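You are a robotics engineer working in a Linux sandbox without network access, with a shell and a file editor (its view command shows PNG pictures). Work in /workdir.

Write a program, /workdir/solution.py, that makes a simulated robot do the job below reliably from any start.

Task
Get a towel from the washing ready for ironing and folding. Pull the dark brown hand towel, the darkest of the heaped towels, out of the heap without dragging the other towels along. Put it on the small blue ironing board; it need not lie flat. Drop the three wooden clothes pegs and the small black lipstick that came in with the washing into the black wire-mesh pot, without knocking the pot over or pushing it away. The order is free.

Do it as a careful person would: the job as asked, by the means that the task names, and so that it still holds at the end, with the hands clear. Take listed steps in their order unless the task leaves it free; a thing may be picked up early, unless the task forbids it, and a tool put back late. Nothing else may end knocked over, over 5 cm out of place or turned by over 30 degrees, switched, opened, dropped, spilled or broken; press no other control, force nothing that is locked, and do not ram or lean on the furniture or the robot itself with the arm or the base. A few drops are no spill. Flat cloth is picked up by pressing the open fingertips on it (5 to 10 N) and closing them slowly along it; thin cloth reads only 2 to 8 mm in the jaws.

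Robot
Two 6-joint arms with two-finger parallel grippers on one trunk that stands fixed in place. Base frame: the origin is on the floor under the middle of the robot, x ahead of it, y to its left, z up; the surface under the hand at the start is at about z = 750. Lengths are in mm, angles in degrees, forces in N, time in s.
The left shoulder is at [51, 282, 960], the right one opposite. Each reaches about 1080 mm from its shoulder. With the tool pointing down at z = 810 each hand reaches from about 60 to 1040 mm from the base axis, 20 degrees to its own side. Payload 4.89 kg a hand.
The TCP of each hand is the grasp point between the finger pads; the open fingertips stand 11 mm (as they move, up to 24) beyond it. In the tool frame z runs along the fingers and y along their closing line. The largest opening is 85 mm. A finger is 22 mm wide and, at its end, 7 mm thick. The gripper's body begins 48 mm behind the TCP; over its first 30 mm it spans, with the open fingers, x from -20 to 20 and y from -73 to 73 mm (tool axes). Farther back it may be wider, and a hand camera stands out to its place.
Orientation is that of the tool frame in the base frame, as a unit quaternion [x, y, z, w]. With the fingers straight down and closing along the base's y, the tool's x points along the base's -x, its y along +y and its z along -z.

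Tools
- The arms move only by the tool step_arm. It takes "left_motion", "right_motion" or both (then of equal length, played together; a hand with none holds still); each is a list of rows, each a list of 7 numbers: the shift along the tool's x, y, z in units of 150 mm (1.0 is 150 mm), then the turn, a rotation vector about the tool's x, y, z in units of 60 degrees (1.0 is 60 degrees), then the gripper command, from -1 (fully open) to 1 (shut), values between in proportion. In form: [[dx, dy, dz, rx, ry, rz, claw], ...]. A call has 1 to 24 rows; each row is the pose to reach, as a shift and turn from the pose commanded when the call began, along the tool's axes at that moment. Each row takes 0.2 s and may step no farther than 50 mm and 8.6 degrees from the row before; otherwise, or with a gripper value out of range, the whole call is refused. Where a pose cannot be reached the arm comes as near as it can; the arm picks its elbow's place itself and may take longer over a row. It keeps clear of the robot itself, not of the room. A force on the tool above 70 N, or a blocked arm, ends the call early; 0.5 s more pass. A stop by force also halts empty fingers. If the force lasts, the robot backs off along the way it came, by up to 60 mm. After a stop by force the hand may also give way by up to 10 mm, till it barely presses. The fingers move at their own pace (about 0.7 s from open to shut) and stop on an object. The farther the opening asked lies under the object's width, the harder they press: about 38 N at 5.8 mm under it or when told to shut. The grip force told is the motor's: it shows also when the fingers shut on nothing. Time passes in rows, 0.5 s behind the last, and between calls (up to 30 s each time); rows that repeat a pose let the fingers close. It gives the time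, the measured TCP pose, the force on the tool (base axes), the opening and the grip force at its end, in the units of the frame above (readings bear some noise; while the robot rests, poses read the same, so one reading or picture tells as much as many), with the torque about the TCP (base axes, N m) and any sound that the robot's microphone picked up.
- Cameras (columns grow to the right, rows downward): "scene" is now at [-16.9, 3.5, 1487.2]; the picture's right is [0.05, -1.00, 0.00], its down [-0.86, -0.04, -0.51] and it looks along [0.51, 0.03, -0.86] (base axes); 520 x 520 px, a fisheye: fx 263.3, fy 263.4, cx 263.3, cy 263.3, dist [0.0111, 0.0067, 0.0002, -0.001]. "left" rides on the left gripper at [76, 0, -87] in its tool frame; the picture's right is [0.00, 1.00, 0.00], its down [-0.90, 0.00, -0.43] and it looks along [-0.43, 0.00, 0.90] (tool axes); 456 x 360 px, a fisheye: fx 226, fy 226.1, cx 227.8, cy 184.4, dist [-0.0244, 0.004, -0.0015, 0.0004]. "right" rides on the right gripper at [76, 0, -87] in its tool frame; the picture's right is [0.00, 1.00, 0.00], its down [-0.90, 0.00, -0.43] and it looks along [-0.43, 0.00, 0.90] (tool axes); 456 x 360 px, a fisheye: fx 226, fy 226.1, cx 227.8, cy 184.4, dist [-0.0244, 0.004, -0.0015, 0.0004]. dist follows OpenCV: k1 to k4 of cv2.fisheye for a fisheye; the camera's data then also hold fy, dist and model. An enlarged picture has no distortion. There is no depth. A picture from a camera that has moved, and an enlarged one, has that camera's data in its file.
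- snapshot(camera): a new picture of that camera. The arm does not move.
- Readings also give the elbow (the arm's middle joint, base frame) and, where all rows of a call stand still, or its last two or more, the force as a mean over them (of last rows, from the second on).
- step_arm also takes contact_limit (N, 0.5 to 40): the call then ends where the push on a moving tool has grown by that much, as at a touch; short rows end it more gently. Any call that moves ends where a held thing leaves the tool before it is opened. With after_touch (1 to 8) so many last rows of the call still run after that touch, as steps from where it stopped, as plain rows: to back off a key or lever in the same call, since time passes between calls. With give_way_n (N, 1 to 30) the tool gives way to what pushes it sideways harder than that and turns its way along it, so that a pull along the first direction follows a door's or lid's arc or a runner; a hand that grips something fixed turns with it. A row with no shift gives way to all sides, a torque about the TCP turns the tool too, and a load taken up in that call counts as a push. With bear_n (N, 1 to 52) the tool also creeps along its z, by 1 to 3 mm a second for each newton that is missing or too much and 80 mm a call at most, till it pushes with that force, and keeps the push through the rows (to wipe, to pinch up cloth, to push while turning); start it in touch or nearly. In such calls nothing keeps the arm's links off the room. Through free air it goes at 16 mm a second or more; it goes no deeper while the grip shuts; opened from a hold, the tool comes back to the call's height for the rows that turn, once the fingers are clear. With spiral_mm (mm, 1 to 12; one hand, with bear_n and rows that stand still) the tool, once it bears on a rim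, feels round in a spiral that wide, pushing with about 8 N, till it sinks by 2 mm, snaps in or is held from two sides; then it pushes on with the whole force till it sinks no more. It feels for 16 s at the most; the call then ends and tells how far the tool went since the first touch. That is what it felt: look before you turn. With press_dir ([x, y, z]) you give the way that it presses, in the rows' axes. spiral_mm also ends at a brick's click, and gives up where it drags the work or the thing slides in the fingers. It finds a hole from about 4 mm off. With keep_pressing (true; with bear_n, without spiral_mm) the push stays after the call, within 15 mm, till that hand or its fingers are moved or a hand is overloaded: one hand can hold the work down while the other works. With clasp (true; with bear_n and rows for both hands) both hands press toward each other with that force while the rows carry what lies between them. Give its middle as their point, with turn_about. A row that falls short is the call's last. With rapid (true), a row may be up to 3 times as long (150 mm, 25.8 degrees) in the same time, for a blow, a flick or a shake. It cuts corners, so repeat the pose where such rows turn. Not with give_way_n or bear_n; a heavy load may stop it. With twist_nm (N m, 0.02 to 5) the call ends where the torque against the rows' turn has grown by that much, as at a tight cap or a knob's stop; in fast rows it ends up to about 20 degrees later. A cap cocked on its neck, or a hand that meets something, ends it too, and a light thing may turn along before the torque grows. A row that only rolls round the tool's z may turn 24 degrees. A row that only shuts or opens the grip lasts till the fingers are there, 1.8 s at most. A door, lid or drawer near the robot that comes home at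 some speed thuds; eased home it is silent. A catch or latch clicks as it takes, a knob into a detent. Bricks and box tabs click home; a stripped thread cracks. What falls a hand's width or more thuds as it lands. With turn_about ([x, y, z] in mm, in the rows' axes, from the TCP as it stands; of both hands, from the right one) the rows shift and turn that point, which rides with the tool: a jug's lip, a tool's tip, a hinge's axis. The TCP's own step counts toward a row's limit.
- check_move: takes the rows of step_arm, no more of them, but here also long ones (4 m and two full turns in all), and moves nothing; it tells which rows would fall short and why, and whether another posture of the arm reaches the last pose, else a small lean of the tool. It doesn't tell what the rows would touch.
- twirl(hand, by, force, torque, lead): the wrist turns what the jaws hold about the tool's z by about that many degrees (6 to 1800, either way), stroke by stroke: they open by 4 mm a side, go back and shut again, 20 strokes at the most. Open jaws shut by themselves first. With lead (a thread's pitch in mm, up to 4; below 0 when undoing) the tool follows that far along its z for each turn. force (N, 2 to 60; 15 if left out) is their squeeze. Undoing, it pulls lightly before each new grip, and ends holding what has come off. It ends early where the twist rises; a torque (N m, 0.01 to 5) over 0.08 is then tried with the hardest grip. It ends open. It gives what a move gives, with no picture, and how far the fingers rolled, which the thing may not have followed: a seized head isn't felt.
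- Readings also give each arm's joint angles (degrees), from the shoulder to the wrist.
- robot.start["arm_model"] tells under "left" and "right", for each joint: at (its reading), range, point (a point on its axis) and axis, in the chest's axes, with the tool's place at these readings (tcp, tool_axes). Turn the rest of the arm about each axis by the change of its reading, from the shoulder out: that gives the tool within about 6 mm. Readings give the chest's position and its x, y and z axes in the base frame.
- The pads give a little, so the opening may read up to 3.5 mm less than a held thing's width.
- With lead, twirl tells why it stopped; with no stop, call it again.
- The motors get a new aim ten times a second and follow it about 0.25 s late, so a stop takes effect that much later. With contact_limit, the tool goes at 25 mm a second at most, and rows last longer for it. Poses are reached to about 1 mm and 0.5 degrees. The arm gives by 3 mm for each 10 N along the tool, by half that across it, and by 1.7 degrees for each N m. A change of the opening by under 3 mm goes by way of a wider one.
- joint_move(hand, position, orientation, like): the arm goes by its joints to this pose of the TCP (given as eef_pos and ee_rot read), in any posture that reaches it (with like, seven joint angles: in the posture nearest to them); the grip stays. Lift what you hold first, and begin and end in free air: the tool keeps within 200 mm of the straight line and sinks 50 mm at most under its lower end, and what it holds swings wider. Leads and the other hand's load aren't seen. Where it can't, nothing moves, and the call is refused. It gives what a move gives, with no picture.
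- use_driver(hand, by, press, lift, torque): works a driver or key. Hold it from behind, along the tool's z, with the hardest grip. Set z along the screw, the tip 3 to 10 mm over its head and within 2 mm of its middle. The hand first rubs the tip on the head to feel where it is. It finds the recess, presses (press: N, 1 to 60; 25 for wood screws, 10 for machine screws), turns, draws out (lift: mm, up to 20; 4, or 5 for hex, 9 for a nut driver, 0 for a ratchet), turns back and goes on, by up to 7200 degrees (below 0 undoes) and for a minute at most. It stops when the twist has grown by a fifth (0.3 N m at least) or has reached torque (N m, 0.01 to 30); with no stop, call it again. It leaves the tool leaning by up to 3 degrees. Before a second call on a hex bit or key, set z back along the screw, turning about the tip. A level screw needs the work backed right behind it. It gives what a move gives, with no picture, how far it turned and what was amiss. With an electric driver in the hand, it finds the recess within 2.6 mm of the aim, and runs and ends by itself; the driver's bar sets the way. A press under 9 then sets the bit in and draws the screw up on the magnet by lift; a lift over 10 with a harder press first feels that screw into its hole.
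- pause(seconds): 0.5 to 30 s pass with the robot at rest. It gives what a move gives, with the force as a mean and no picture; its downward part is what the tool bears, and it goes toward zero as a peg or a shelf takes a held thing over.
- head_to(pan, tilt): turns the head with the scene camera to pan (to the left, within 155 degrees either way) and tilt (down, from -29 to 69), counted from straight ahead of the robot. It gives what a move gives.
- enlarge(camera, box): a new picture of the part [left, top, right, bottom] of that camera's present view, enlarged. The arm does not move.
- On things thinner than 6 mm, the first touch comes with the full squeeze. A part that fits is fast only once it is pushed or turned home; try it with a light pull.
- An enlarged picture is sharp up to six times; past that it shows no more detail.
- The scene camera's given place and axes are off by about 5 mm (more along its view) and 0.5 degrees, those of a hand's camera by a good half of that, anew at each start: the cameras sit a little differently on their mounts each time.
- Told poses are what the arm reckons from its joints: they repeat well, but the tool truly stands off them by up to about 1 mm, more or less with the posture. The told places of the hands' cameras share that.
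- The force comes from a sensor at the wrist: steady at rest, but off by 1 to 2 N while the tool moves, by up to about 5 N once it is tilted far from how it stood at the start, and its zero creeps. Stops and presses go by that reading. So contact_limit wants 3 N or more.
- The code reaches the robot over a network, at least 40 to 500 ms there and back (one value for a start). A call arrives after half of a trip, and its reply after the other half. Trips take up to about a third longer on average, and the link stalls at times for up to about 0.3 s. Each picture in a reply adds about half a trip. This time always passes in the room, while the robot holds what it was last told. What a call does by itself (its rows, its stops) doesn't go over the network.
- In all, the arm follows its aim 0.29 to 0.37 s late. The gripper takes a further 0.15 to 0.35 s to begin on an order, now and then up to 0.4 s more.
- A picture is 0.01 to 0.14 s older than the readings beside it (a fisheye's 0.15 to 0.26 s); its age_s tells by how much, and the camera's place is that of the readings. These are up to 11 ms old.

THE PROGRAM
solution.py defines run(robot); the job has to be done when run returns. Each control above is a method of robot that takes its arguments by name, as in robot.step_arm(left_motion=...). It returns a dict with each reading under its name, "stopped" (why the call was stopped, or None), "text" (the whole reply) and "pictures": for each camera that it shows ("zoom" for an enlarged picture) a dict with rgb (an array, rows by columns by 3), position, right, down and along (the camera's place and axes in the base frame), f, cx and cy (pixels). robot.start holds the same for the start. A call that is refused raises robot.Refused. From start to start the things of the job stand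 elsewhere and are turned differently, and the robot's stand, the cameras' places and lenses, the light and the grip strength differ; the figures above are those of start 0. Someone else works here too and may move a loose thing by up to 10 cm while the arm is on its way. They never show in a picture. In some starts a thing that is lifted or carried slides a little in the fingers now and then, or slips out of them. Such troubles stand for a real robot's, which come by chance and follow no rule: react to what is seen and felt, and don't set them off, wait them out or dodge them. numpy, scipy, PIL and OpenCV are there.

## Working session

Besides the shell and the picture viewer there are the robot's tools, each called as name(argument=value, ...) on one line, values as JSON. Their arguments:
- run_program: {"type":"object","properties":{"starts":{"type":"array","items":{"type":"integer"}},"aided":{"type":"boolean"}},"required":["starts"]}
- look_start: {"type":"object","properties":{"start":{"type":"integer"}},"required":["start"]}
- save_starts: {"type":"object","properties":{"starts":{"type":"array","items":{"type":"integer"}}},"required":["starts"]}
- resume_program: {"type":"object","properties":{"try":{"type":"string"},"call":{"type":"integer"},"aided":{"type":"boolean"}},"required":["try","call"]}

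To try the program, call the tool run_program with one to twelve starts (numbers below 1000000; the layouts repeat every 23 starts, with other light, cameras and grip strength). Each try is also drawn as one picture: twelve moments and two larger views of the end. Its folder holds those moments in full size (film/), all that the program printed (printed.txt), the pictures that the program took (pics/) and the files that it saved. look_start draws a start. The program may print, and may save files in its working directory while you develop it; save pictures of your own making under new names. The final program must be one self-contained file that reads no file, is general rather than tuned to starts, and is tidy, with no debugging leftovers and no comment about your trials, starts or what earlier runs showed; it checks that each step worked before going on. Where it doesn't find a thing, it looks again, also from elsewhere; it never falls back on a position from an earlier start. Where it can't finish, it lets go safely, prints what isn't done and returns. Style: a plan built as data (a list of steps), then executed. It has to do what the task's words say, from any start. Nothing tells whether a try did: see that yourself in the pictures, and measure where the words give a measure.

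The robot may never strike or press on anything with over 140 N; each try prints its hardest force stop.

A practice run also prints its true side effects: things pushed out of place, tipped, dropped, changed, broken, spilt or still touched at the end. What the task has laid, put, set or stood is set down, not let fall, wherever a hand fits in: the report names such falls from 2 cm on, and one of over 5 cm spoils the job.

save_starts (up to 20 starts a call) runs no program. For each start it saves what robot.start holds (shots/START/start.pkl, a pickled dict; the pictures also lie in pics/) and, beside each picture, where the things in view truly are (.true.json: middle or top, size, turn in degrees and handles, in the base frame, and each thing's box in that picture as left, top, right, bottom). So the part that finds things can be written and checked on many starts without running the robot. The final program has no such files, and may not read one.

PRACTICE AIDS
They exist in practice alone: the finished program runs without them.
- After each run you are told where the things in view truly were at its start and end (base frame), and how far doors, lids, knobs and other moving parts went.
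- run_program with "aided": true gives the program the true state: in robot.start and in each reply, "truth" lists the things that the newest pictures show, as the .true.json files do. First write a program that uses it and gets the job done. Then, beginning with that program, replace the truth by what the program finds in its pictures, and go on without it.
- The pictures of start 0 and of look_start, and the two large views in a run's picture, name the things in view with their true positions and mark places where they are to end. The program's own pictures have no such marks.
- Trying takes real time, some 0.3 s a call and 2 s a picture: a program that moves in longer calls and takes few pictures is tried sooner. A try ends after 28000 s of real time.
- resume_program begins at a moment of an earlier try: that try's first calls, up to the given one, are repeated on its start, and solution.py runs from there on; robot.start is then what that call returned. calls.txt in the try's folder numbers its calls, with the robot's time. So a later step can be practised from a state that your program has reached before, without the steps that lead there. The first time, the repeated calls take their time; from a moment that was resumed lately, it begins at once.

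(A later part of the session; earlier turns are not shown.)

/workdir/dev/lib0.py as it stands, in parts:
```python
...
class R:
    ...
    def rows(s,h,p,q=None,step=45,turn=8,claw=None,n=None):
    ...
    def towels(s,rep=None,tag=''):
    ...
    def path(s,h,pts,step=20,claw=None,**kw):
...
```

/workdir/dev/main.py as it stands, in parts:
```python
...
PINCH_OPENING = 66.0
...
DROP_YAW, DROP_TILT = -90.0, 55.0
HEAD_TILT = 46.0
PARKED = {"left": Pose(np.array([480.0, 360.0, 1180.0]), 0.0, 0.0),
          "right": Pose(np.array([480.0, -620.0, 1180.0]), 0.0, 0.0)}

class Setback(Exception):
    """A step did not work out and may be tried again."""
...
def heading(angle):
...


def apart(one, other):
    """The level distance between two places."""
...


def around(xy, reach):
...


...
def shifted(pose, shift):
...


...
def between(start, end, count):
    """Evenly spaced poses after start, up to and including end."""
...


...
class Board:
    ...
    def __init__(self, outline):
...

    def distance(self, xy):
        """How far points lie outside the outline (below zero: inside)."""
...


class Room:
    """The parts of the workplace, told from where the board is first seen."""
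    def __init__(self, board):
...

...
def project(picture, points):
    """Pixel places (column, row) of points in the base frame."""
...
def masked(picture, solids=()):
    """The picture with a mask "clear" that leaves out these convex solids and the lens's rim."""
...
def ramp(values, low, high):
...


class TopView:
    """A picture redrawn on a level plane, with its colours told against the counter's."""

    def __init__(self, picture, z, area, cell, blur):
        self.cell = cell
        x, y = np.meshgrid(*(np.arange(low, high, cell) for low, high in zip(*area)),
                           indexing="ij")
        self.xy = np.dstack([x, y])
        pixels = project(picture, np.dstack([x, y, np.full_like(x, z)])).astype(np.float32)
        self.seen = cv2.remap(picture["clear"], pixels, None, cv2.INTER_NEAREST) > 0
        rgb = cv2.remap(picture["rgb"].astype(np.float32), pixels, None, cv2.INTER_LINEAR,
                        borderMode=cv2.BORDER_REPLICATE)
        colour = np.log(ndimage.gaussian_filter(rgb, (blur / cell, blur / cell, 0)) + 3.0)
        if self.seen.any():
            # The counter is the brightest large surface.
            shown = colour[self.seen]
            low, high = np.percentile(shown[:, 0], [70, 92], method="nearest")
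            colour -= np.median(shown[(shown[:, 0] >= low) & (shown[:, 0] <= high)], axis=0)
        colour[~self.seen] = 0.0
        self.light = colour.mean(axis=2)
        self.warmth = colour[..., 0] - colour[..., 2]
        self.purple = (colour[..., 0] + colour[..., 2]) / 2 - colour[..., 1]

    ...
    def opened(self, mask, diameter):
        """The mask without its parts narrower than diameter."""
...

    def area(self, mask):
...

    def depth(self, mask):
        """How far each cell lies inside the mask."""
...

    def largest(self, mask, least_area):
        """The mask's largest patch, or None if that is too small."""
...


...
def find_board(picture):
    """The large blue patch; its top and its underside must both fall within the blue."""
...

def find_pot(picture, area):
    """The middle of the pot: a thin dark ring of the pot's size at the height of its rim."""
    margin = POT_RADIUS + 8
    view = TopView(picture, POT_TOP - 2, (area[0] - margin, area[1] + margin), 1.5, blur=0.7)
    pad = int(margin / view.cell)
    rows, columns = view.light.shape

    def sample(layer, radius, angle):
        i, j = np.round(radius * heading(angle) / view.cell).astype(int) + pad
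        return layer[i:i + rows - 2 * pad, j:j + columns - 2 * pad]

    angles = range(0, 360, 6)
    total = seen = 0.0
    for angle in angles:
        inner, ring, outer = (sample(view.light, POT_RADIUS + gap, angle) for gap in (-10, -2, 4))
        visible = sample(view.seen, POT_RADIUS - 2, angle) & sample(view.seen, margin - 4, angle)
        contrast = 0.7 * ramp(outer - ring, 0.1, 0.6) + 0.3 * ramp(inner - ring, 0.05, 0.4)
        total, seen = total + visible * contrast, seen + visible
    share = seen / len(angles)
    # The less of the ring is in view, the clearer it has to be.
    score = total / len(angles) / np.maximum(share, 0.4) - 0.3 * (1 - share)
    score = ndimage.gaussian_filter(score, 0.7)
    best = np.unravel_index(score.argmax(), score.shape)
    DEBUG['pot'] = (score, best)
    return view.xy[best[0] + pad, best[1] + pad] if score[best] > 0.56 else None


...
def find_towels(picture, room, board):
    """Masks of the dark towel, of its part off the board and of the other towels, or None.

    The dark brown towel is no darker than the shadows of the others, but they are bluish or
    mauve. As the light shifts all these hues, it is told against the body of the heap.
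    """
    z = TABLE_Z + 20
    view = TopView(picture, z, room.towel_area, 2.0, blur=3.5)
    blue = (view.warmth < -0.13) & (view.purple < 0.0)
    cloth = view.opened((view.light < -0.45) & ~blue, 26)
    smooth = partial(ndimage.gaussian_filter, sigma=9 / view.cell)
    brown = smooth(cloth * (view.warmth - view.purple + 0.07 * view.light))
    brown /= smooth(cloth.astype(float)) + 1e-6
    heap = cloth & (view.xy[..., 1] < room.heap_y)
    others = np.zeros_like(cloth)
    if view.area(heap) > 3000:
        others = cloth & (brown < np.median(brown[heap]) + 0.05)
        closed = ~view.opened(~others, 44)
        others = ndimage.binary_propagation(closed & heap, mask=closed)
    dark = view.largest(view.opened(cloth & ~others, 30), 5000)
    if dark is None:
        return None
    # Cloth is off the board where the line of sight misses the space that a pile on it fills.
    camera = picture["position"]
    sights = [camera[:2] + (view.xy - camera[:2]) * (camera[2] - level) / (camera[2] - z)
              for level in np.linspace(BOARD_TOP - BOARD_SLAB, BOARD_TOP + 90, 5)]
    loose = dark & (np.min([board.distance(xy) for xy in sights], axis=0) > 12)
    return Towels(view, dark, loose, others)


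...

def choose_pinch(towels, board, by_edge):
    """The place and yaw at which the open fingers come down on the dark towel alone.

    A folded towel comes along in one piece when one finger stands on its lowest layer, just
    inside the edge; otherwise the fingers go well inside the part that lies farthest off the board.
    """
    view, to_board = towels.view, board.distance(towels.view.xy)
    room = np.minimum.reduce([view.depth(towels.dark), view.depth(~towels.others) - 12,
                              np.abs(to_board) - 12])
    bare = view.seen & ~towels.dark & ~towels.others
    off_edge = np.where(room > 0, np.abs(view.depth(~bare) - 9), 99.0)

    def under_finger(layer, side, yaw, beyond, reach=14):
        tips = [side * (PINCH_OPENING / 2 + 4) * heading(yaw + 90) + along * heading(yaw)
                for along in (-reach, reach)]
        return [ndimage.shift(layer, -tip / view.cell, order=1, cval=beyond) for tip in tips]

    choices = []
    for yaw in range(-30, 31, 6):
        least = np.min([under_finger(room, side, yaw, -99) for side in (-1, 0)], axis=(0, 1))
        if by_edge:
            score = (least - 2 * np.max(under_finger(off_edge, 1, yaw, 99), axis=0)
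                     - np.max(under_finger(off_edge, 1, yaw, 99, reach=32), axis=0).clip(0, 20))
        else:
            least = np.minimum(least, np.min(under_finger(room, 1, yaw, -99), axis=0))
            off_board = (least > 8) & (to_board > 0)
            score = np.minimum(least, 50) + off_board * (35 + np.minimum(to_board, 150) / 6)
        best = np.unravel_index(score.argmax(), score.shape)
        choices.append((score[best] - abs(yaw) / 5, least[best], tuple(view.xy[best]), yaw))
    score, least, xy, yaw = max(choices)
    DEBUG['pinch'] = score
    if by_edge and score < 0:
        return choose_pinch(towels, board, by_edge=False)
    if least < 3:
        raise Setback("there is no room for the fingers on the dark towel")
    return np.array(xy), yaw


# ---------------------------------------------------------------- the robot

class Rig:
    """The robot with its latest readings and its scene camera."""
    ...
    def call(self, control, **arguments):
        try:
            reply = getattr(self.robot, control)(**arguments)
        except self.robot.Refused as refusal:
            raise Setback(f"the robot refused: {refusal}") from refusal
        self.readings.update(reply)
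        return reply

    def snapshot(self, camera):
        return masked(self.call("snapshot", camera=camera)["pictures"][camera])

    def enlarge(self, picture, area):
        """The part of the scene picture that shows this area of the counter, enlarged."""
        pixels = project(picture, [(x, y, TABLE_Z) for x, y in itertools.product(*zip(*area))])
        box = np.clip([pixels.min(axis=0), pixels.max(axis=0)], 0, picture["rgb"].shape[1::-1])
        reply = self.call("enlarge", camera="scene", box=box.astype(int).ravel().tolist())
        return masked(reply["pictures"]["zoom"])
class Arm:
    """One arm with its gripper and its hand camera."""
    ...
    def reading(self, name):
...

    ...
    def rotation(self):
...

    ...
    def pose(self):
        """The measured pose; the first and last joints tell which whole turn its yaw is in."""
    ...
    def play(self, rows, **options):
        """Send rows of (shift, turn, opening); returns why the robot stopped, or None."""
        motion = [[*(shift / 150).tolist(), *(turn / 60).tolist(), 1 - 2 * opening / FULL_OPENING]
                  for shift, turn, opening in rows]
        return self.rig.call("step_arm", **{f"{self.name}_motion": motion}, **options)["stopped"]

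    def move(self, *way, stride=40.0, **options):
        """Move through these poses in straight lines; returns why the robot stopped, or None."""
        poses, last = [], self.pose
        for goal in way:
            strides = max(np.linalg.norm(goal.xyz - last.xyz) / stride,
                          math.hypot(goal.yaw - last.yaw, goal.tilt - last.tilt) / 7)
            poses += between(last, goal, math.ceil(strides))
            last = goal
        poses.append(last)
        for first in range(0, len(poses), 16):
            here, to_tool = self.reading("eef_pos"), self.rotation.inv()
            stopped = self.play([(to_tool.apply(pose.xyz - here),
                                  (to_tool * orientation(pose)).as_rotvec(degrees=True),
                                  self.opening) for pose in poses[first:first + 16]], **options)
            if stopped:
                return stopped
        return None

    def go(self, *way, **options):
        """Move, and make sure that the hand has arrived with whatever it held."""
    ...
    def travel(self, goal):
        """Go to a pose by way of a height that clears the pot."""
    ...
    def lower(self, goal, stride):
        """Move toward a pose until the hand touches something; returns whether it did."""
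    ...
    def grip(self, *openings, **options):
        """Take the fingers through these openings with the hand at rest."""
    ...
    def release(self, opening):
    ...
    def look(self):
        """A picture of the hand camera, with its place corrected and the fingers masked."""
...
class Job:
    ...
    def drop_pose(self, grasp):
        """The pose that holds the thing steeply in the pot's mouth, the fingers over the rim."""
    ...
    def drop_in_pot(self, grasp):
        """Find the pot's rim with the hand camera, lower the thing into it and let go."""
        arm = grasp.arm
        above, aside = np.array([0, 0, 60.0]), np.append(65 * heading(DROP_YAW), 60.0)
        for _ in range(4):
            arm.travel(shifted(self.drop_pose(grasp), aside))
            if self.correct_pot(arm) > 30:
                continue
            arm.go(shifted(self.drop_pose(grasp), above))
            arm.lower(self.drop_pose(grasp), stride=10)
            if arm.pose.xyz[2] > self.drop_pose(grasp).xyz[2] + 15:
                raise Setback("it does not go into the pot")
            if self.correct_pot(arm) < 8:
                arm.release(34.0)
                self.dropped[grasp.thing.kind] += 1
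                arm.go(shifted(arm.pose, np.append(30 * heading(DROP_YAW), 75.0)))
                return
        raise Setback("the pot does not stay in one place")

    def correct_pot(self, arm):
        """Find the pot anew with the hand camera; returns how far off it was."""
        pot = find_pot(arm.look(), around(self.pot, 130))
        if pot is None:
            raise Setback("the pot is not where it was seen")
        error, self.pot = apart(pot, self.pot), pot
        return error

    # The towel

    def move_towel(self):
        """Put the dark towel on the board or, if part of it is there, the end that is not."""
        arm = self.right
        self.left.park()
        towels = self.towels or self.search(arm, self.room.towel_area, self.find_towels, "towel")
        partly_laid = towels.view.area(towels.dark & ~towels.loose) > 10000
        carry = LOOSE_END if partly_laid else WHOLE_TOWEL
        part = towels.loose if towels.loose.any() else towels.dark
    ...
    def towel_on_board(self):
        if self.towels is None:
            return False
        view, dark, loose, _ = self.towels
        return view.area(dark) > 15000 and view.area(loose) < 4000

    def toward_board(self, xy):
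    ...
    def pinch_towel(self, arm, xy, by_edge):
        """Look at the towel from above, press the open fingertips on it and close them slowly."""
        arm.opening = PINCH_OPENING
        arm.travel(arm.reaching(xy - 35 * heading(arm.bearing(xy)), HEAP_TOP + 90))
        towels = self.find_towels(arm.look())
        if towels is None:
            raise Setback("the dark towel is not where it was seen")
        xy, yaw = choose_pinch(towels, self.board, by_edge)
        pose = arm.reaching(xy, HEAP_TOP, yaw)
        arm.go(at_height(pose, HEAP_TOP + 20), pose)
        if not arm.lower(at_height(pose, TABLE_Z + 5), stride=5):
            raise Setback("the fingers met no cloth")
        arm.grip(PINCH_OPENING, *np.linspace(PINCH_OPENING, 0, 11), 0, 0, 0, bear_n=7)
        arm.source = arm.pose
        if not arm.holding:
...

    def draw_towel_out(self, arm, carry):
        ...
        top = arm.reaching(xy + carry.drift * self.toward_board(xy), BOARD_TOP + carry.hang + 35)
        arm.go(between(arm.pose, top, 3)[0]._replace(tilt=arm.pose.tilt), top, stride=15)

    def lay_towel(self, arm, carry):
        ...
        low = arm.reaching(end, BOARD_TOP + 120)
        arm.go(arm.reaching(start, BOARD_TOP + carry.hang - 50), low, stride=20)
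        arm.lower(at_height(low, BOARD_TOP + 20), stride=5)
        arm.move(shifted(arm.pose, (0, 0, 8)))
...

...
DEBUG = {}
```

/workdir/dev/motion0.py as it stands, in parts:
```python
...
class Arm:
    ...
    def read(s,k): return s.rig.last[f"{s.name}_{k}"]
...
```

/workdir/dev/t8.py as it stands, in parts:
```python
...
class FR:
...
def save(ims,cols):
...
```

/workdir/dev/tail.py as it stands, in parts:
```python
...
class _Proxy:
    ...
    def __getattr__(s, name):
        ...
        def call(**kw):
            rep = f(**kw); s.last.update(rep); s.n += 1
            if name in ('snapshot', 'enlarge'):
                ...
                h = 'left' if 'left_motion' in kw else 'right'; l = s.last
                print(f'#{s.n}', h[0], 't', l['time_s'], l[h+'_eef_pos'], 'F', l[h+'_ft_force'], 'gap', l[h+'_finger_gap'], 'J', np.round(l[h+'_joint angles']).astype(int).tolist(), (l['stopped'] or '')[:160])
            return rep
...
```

```bash
cd /workdir && python - <<'EOF'
s=open('dev/main.py').read()
def rep(a,b,n=1):
    global s
    assert s.count(a)==n,(a,s.count(a))
    s=s.replace(a,b)
# pot
rep('''def find_pot(picture, area):
    """The middle of the pot: a thin dark ring of the pot's size at the height of its rim."""''',
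'''def find_pot(picture, area, least_score=0.58):
    """The middle of the pot: a thin dark ring of the pot's size at the height of its rim."""''')
rep("if score[best] > 0.56 else None","if score[best] > least_score else None")
old=s[s.index("        above, aside = np.array([0, 0, 60.0])"):s.index("    # The towel\n")]
rep(old,'''        for back, up in ((65, 60), (65, 60), (95, 80), (60, 130), (65, 60)):
            arm.travel(shifted(self.drop_pose(grasp), np.append(back * heading(DROP_YAW), up)))
            if self.correct_pot(arm) > 30:
                continue
            arm.go(shifted(self.drop_pose(grasp), (0, 0, 60)))
            arm.lower(self.drop_pose(grasp), stride=10)
            if arm.pose.xyz[2] > self.drop_pose(grasp).xyz[2] + 15:
                raise Setback("it does not go into the pot")
            if self.correct_pot(arm) < 8:
                arm.release(34.0)
                self.dropped[grasp.thing.kind] += 1
                arm.go(shifted(arm.pose, np.append(30 * heading(DROP_YAW), 75.0)))
                return
        raise Setback("the pot is not where it was seen")

    def correct_pot(self, arm):
        """Find the pot anew, right ahead of the hand camera; returns how far off it was."""
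        pot = find_pot(arm.look(), around(self.pot, 130), least_score=0.41)
        if pot is None:
            return math.inf
        error, self.pot = apart(pot, self.pot), pot
        return error

''')
# pinch
old=s[s.index("def choose_pinch("):s.index("# ---------------------------------------------------------------- the robot")]
rep(old,'''def choose_pinch(towels, board, by_edge):
    """The place and yaw at which the open fingers come down on the dark towel alone.

    A folded towel comes along in one piece when one finger stands astride its edge and so gathers
    all the layers. Otherwise both fingers go on the cloth, off the board and far from the heap.
    """
    view, to_board = towels.view, board.distance(towels.view.xy)
    to_others = view.depth(~towels.others)
    clearance = np.minimum(to_others, np.abs(to_board)) - 12
    room = np.minimum(view.depth(towels.dark), clearance)
    inside = view.depth(towels.dark) - view.depth(~towels.dark)
    off_edge = np.where((clearance > 8) & (view.depth(view.seen) > 10), np.abs(inside + 1), 99.0)

    def under_finger(layer, side, yaw, beyond, reach=14):
        tips = [side * (PINCH_OPENING / 2 + 4) * heading(yaw + 90) + along * heading(yaw)
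                for along in (-reach, reach)]
        return [ndimage.shift(layer, -tip / view.cell, order=1, cval=beyond) for tip in tips]

    choices = []
    for yaw in range(-30, 31, 6):
        least = np.min([under_finger(room, side, yaw, -99) for side in (-1, 0)], axis=(0, 1))
        if by_edge:
            score = (least - 2 * np.max(under_finger(off_edge, 1, yaw, 99), axis=0)
                     - np.max(under_finger(off_edge, 1, yaw, 99, reach=32), axis=0).clip(0, 20))
        else:
            least = np.minimum(least, np.min(under_finger(room, 1, yaw, -99), axis=0))
            off_board = (least > 8) & (to_board > 0)
            score = np.minimum(least, 18) + off_board * (20 + np.minimum(to_others, 160) / 8)
        best = np.unravel_index(score.argmax(), score.shape)
        choices.append((score[best] - abs(yaw) / 5, least[best], tuple(view.xy[best]), yaw))
    score, least, xy, yaw = max(choices)
    DEBUG['pinch'] = score
    if by_edge and score < 0:
        return choose_pinch(towels, board, by_edge=False)
    if least < 3:
        raise Setback("there is no room for the fingers on the dark towel")
    return np.array(xy), yaw


''')
# refusals
rep('''        except self.robot.Refused as refusal:
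            raise Setback(f"the robot refused: {refusal}") from refusal
        self.readings.update(reply)
        return reply
''','''        except self.robot.Refused as refusal:
            self.read_again()
            raise Setback(f"the robot refused: {refusal}") from refusal
        self.readings.update(reply)
        return reply

    def read_again(self):
        """Fresh readings, as a call that was broken off may have moved the robot."""
        for _ in range(3):
            with suppress(self.robot.Refused):
                self.readings.update(self.robot.pause(seconds=0.5))
                return
''')
rep('''        return self.rig.call("step_arm", **{f"{self.name}_motion": motion}, **options)["stopped"]

    def move(self, *way, stride=40.0, **options):''','''        end = self.reading("eef_pos") + self.rotation.apply(rows[-1][0])
        try:
            reply = self.rig.call("step_arm", **{f"{self.name}_motion": motion}, **options)
        except Setback:
            if np.linalg.norm(self.reading("eef_pos") - end) > 10:
                raise
            return None
        return reply["stopped"]

    def move(self, *way, stride=40.0, batch=16, **options):''')
rep("for first in range(0, len(poses), 16):","for first in range(0, len(poses), batch):")
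rep("poses[first:first + 16]], **options)","poses[first:first + batch]], **options)")
rep('''        arm.grip(PINCH_OPENING, *np.linspace(PINCH_OPENING, 0, 11), 0, 0, 0, bear_n=7)
''','''        openings = [PINCH_OPENING, *np.linspace(PINCH_OPENING, 0, 11), 0, 0, 0]
        for first in range(0, len(openings), CLOTH_BATCH):
            arm.grip(*openings[first:first + CLOTH_BATCH], bear_n=7)
''')
rep('''        arm.go(between(arm.pose, top, 3)[0]._replace(tilt=arm.pose.tilt), top, stride=15)''',
'''        arm.go(between(arm.pose, top, 3)[0]._replace(tilt=arm.pose.tilt), top,
               stride=15, batch=CLOTH_BATCH)''')
rep('''low, stride=20)
''','''low,
               stride=20, batch=2 * CLOTH_BATCH)
''')
rep('''HEAD_TILT = 46.0
''','''HEAD_TILT = 46.0
CLOTH_BATCH = 5             # rows a call while cloth is gathered or pulled
''')
rep('''        view, dark, loose, _ = self.towels
        return view.area(dark) > 15000 and view.area(loose) < 4000
''','''        view, dark, loose, others = self.towels
        dragged = others & (self.board.distance(view.xy) < 25)
        return view.area(dark) > 15000 and view.area(loose | dragged) < 4000
''')
open('dev/main.py','w').write(s)
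t=open('dev/tail.py').read()
t=t.replace("rep = f(**kw); s.last","t0 = _time.time(); rep = f(**kw); dt = round(_time.time() - t0); s.last")
t=t.replace("'t', l['time_s'],","f'{dt}s', 't', l['time_s'],").replace("[:160])","[:60])")
open('dev/tail.py','w').write(t)
EOF
python dev/t8.py 008_start63:27,31,33 008_start49:28,32 008_start66:27,31 008_start60:31,35 008_start48:27 009_start25:2 009_start34:2 009_start26:2 009_start29:2 009_start35:2
```

```text
(no output)
```

View /workdir/v/a.png

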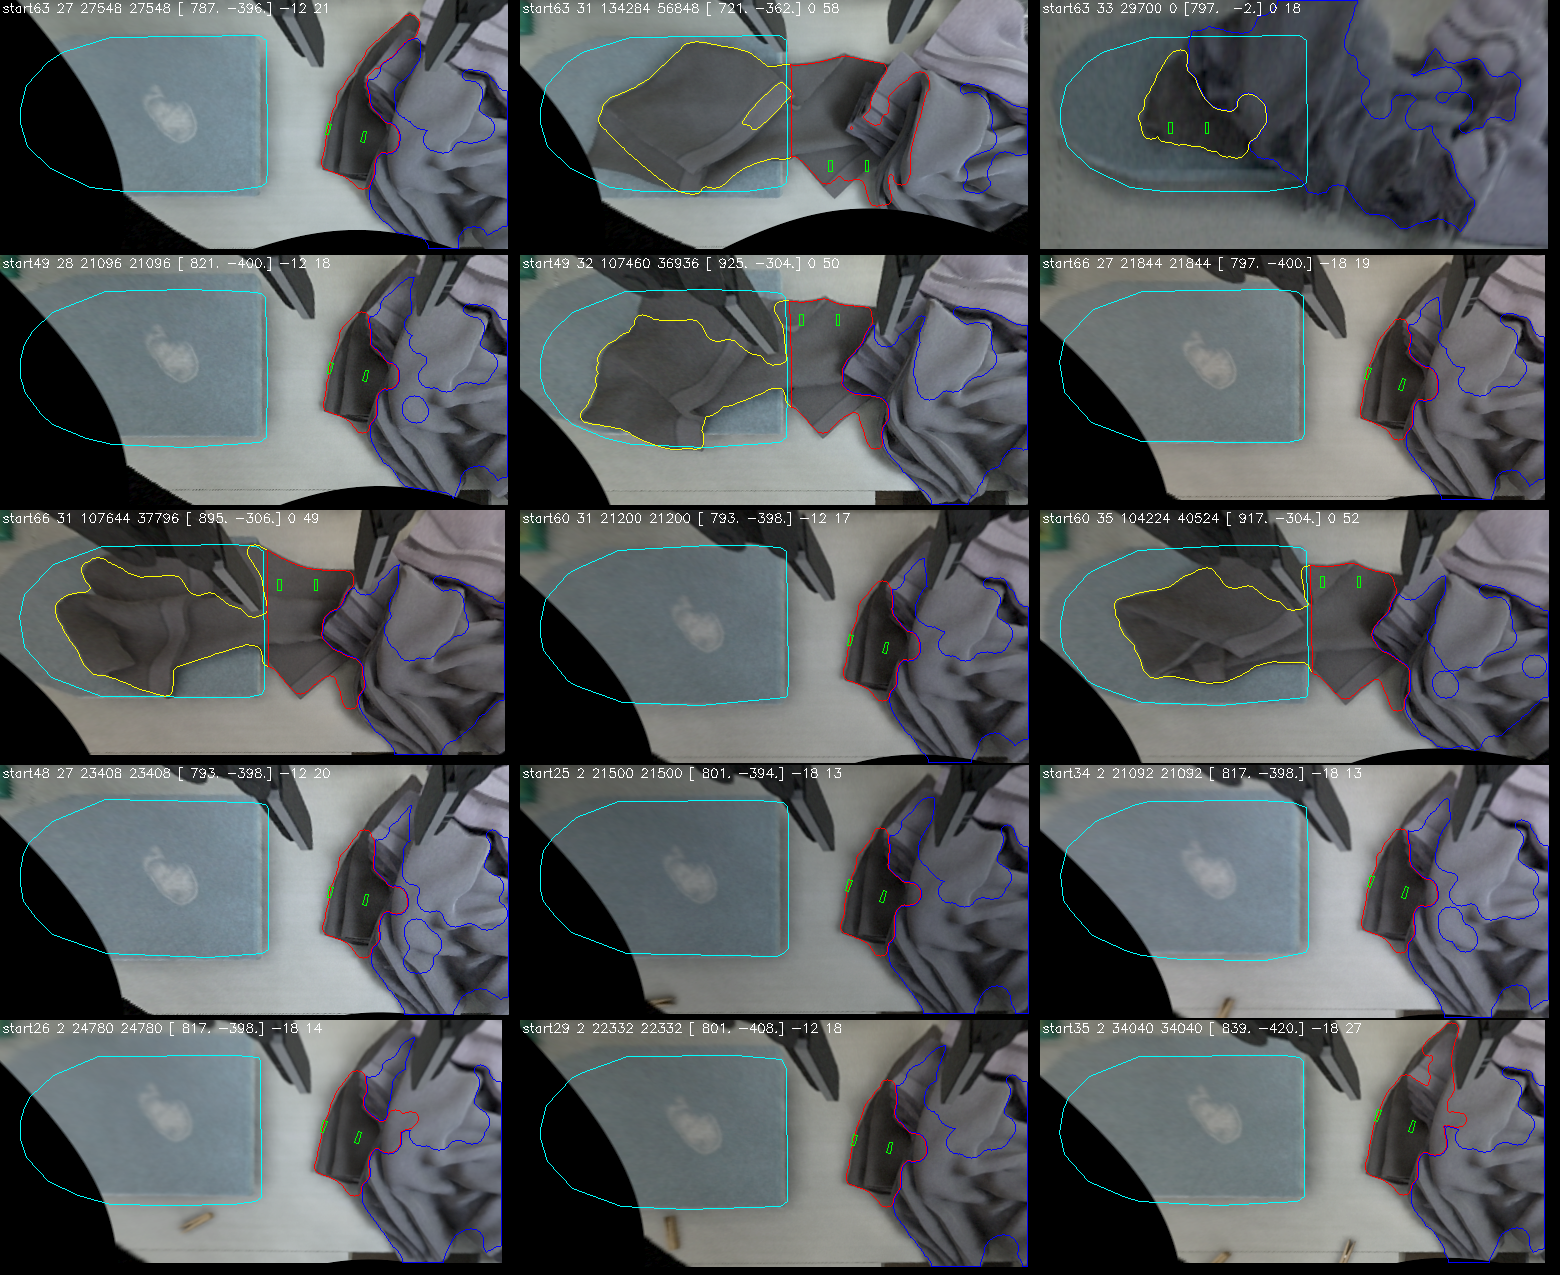

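```bash
cd /workdir && cat > dev/t10.py <<'EOF'
import sys; sys.path.insert(0,'dev')
from t8 import *
def load(a):
    r,i=a.split(':'); D=pickle.load(open(f'runs/{r}/data.pkl','rb')); b=find_board(masked(D[0]['pic'])); room=Room(b)
    rig=Rig(FR(pickle.load(open('shots/0/start.pkl','rb')))); d=D[int(i)]; pic=masked(d['pic'])
    if d['cam']!='scene':
        arm=Arm(rig,d['cam']); rig.readings.update({k:v for k,v in d['state'].items() if k!='arm_model'}); rig.snapshot=lambda c:masked(d['pic']); pic=arm.look()
    return pic,room,b
if __name__=='__main__':
    rows=[]
    for a in sys.argv[1:]:
        pic,room,b=load(a); area=(b.low-(115,480),np.array([b.high[0]+70,b.low[1]+120]))
        v=TopView(pic,770,area,2.0,3.5)
        px=project(pic,np.dstack([v.xy,np.full(v.xy.shape[:2],770)])).astype(np.float32)
        im=((cv2.remap(pic['rgb'],px,None,cv2.INTER_LINEAR)/255.)**0.6*255).astype(np.uint8)
        cm=lambda x,lo,hi:cv2.applyColorMap((ramp(x,lo,hi)*255).astype(np.uint8),cv2.COLORMAP_TURBO)[...,::-1]
        row=[im,cm(v.light,-2,0),cm(v.warmth,-.25,.15),cm(v.purple,-.05,.15),cm(v.warmth-v.purple+0.07*v.light,-.35,0.05)]
        rows.append(np.hstack([cv2.resize(np.ascontiguousarray(x[::-1,::-1]),(310,250)) for x in row]))
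    Image.fromarray(np.vstack(rows)).save('v/a.png')
EOF
python dev/t10.py 008_start63:31 009_start35:2 009_start26:2 007_start13:27 008_start49:32
```

```text
(no output)
```

View /workdir/v/a.png

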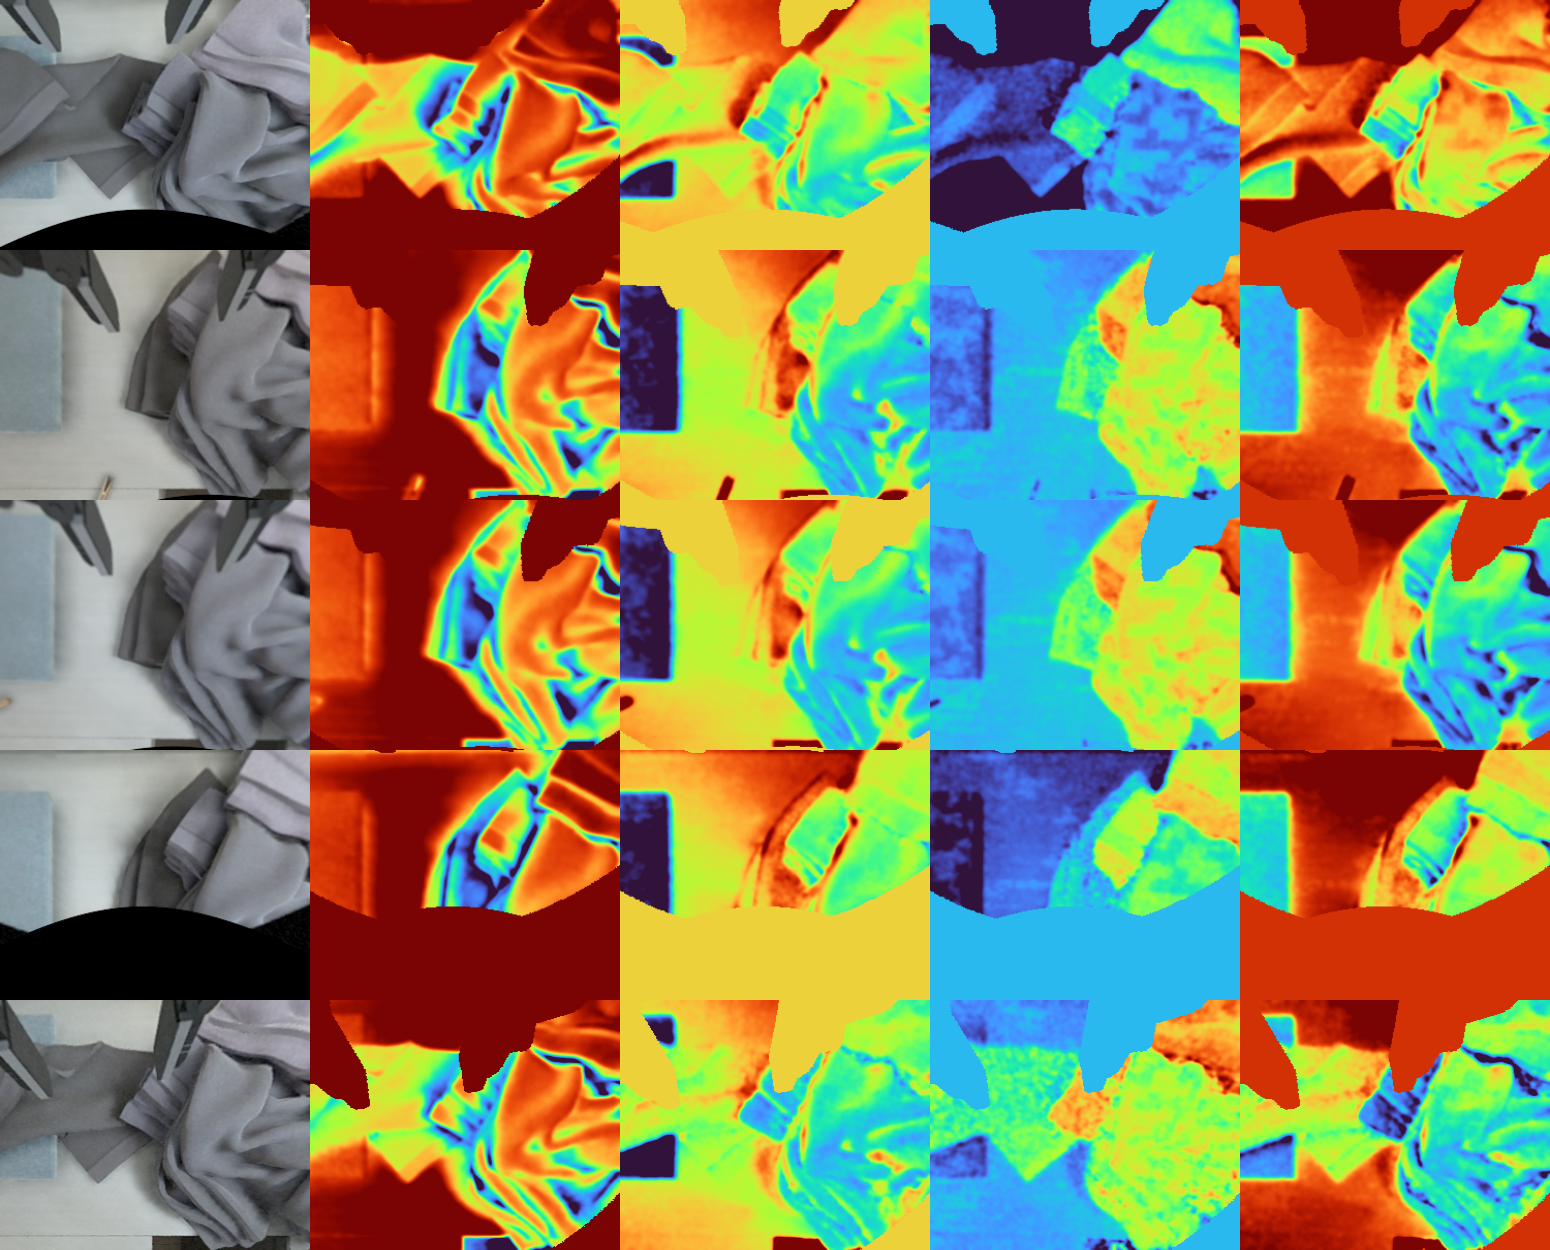

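```bash
cd /workdir && python - <<'EOF'
s=open('dev/main.py').read()
def rep(a,b,n=1):
    global s
    assert s.count(a)==n,(a,s.count(a))
    s=s.replace(a,b)
old=s[s.index("    heap = cloth & (view.xy[..., 1] < room.heap_y)"):s.index("    # Cloth is off the board where")]
rep(old,'''    heap = cloth & (view.xy[..., 1] < room.heap_y)
    heap_hue = np.median(brown[heap]) if view.area(heap) > 3000 else -np.inf
    foreign = brown < heap_hue + 0.05
    for _ in range(2):
        closed = ~view.opened(~(cloth & foreign), 44)
        others = ndimage.binary_propagation(closed & heap, mask=closed)
        dark = view.largest(view.opened(cloth & ~others, 30), 5000)
        if dark is None:
            return None
        # With the towel roughly known, the line is drawn anew between its looks and the heap's.
        foreign = ((brown < (heap_hue + np.median(brown[dark])) / 2)
                   | (view.light > np.median(view.light[dark]) + 0.38) & (brown < heap_hue + 0.08))
''')
rep("score = np.minimum(least, 18) + off_board * (20 + np.minimum(to_others, 160) / 8)",
    "safety = np.minimum(to_others, 110) - np.minimum(to_board, 110)\n            score = np.minimum(least, 18) + off_board * (30 + safety / 6)")
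rep("Otherwise both fingers go on the cloth, off the board and far from the heap.","Otherwise both fingers go on the cloth, near the board and far from the heap.")
open('dev/main.py','w').write(s)
EOF
python dev/t8.py 008_start63:27,31,29 008_start49:28,32,30 008_start66:31,29,33 008_start60:35 007_start13:27,29 009_start26:2,0 009_start35:2,0 007_start22:34 007_start0:29
```

```text
(no output)
```

View /workdir/v/a.png

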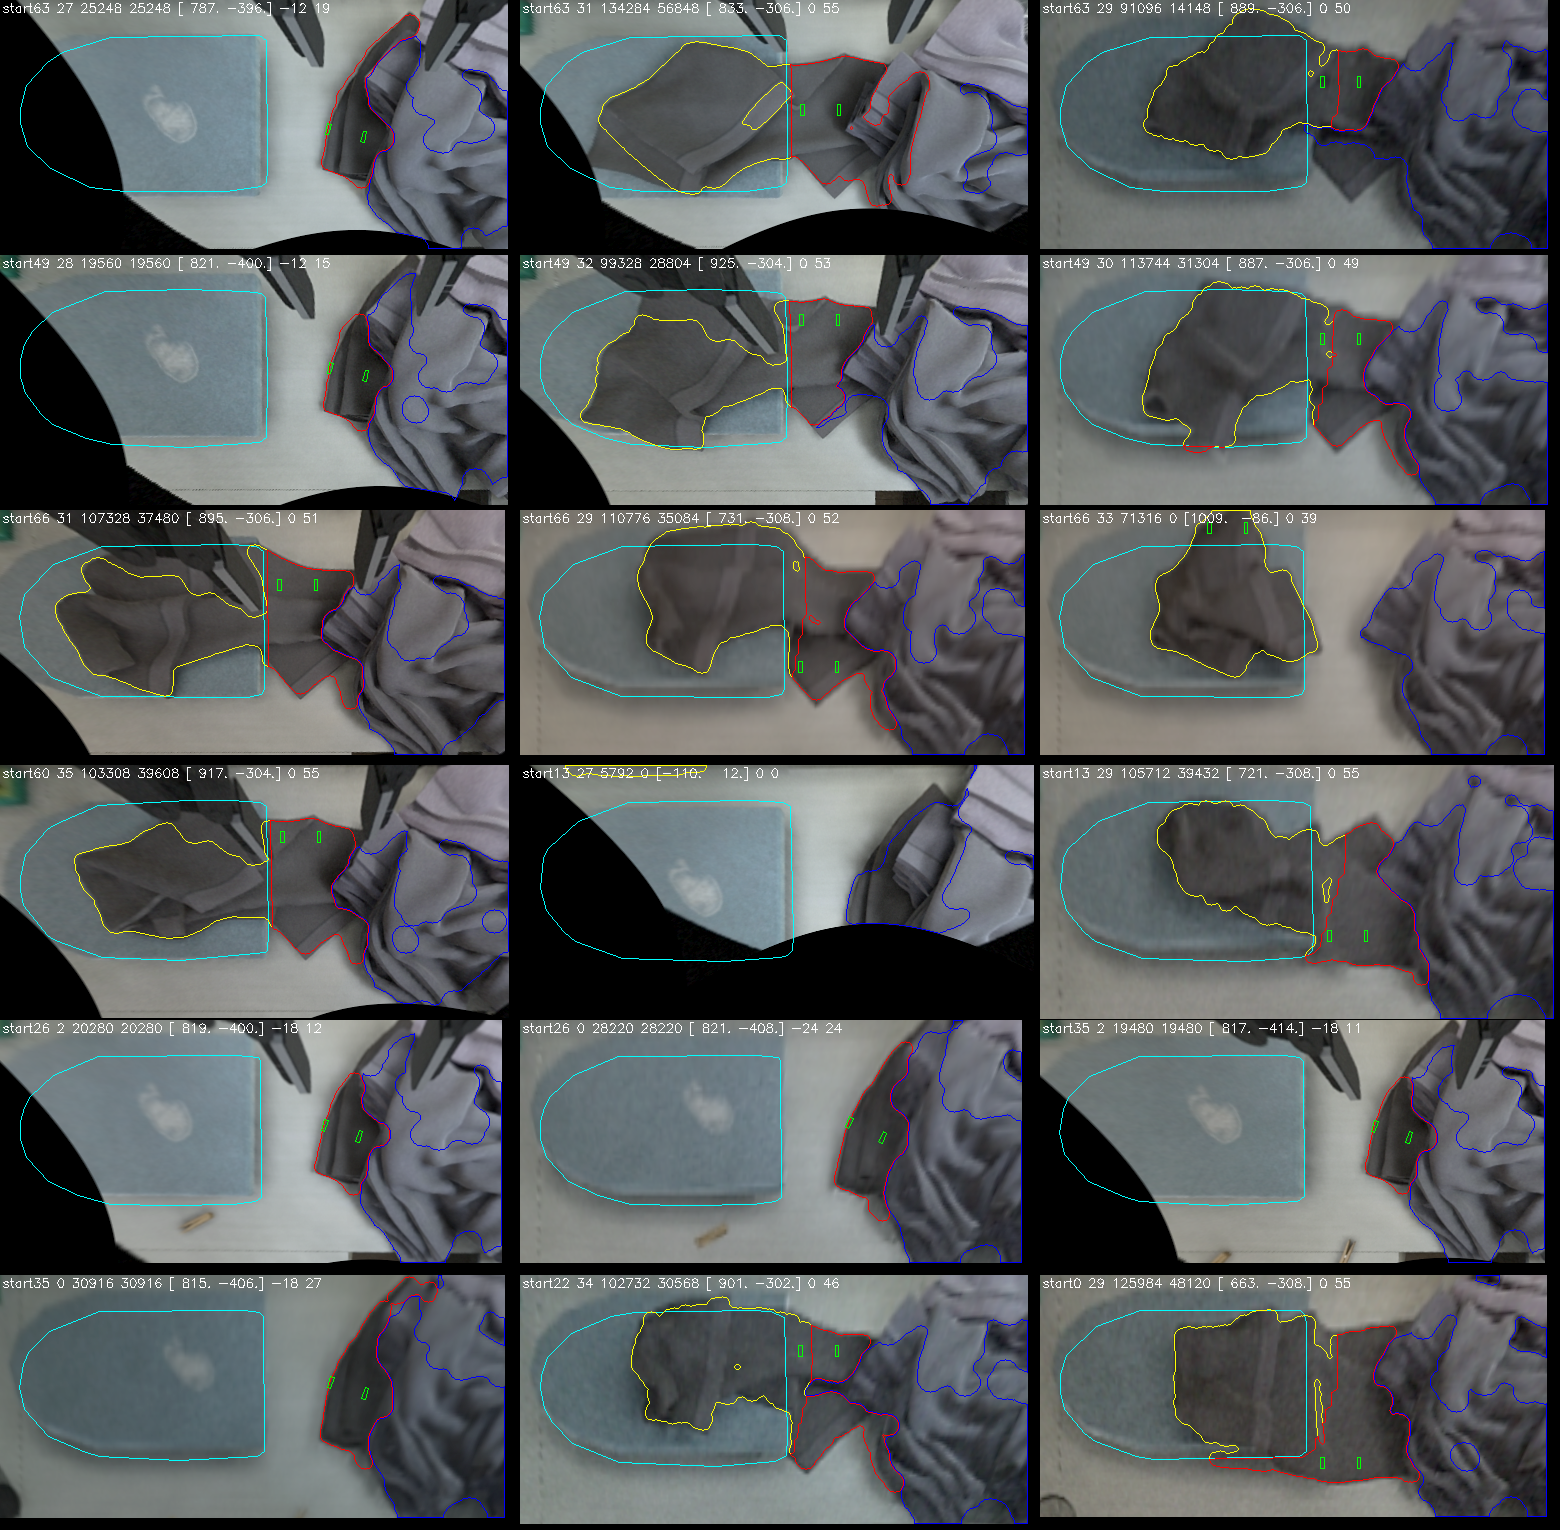

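```bash
cd /workdir && python - <<'EOF'
s=open('dev/main.py').read()
def rep(a,b,n=1):
    global s
    assert s.count(a)==n,(a,s.count(a))
    s=s.replace(a,b)
rep("def __init__(self, picture, z, area, cell, blur):","def __init__(self, picture, z, area, cell, blur, counter_from_y=-np.inf):")
rep('''        if self.seen.any():
            # The counter is the brightest large surface.
            shown = colour[self.seen]
            low, high = np.percentile(shown[:, 0], [70, 92], method="nearest")
''','''        shown = colour[self.seen & (y > counter_from_y)]
        if len(shown):
            # The counter is the brightest large surface.
            low, high = np.percentile(shown[:, 0], [78, 95], method="nearest")
''')
rep("view = TopView(picture, z, room.towel_area, 2.0, blur=3.5)","view = TopView(picture, z, room.towel_area, 2.0, blur=3.5, counter_from_y=room.heap_y + 130)")
open('dev/main.py','w').write(s)
EOF
python dev/t8.py 008_start63:27,31,29 008_start49:28,32,30 008_start66:31,29,33 008_start60:35 007_start13:27,29 009_start26:2,0 009_start35:2,0 007_start22:34 007_start0:29
```

```text
(no output)
```

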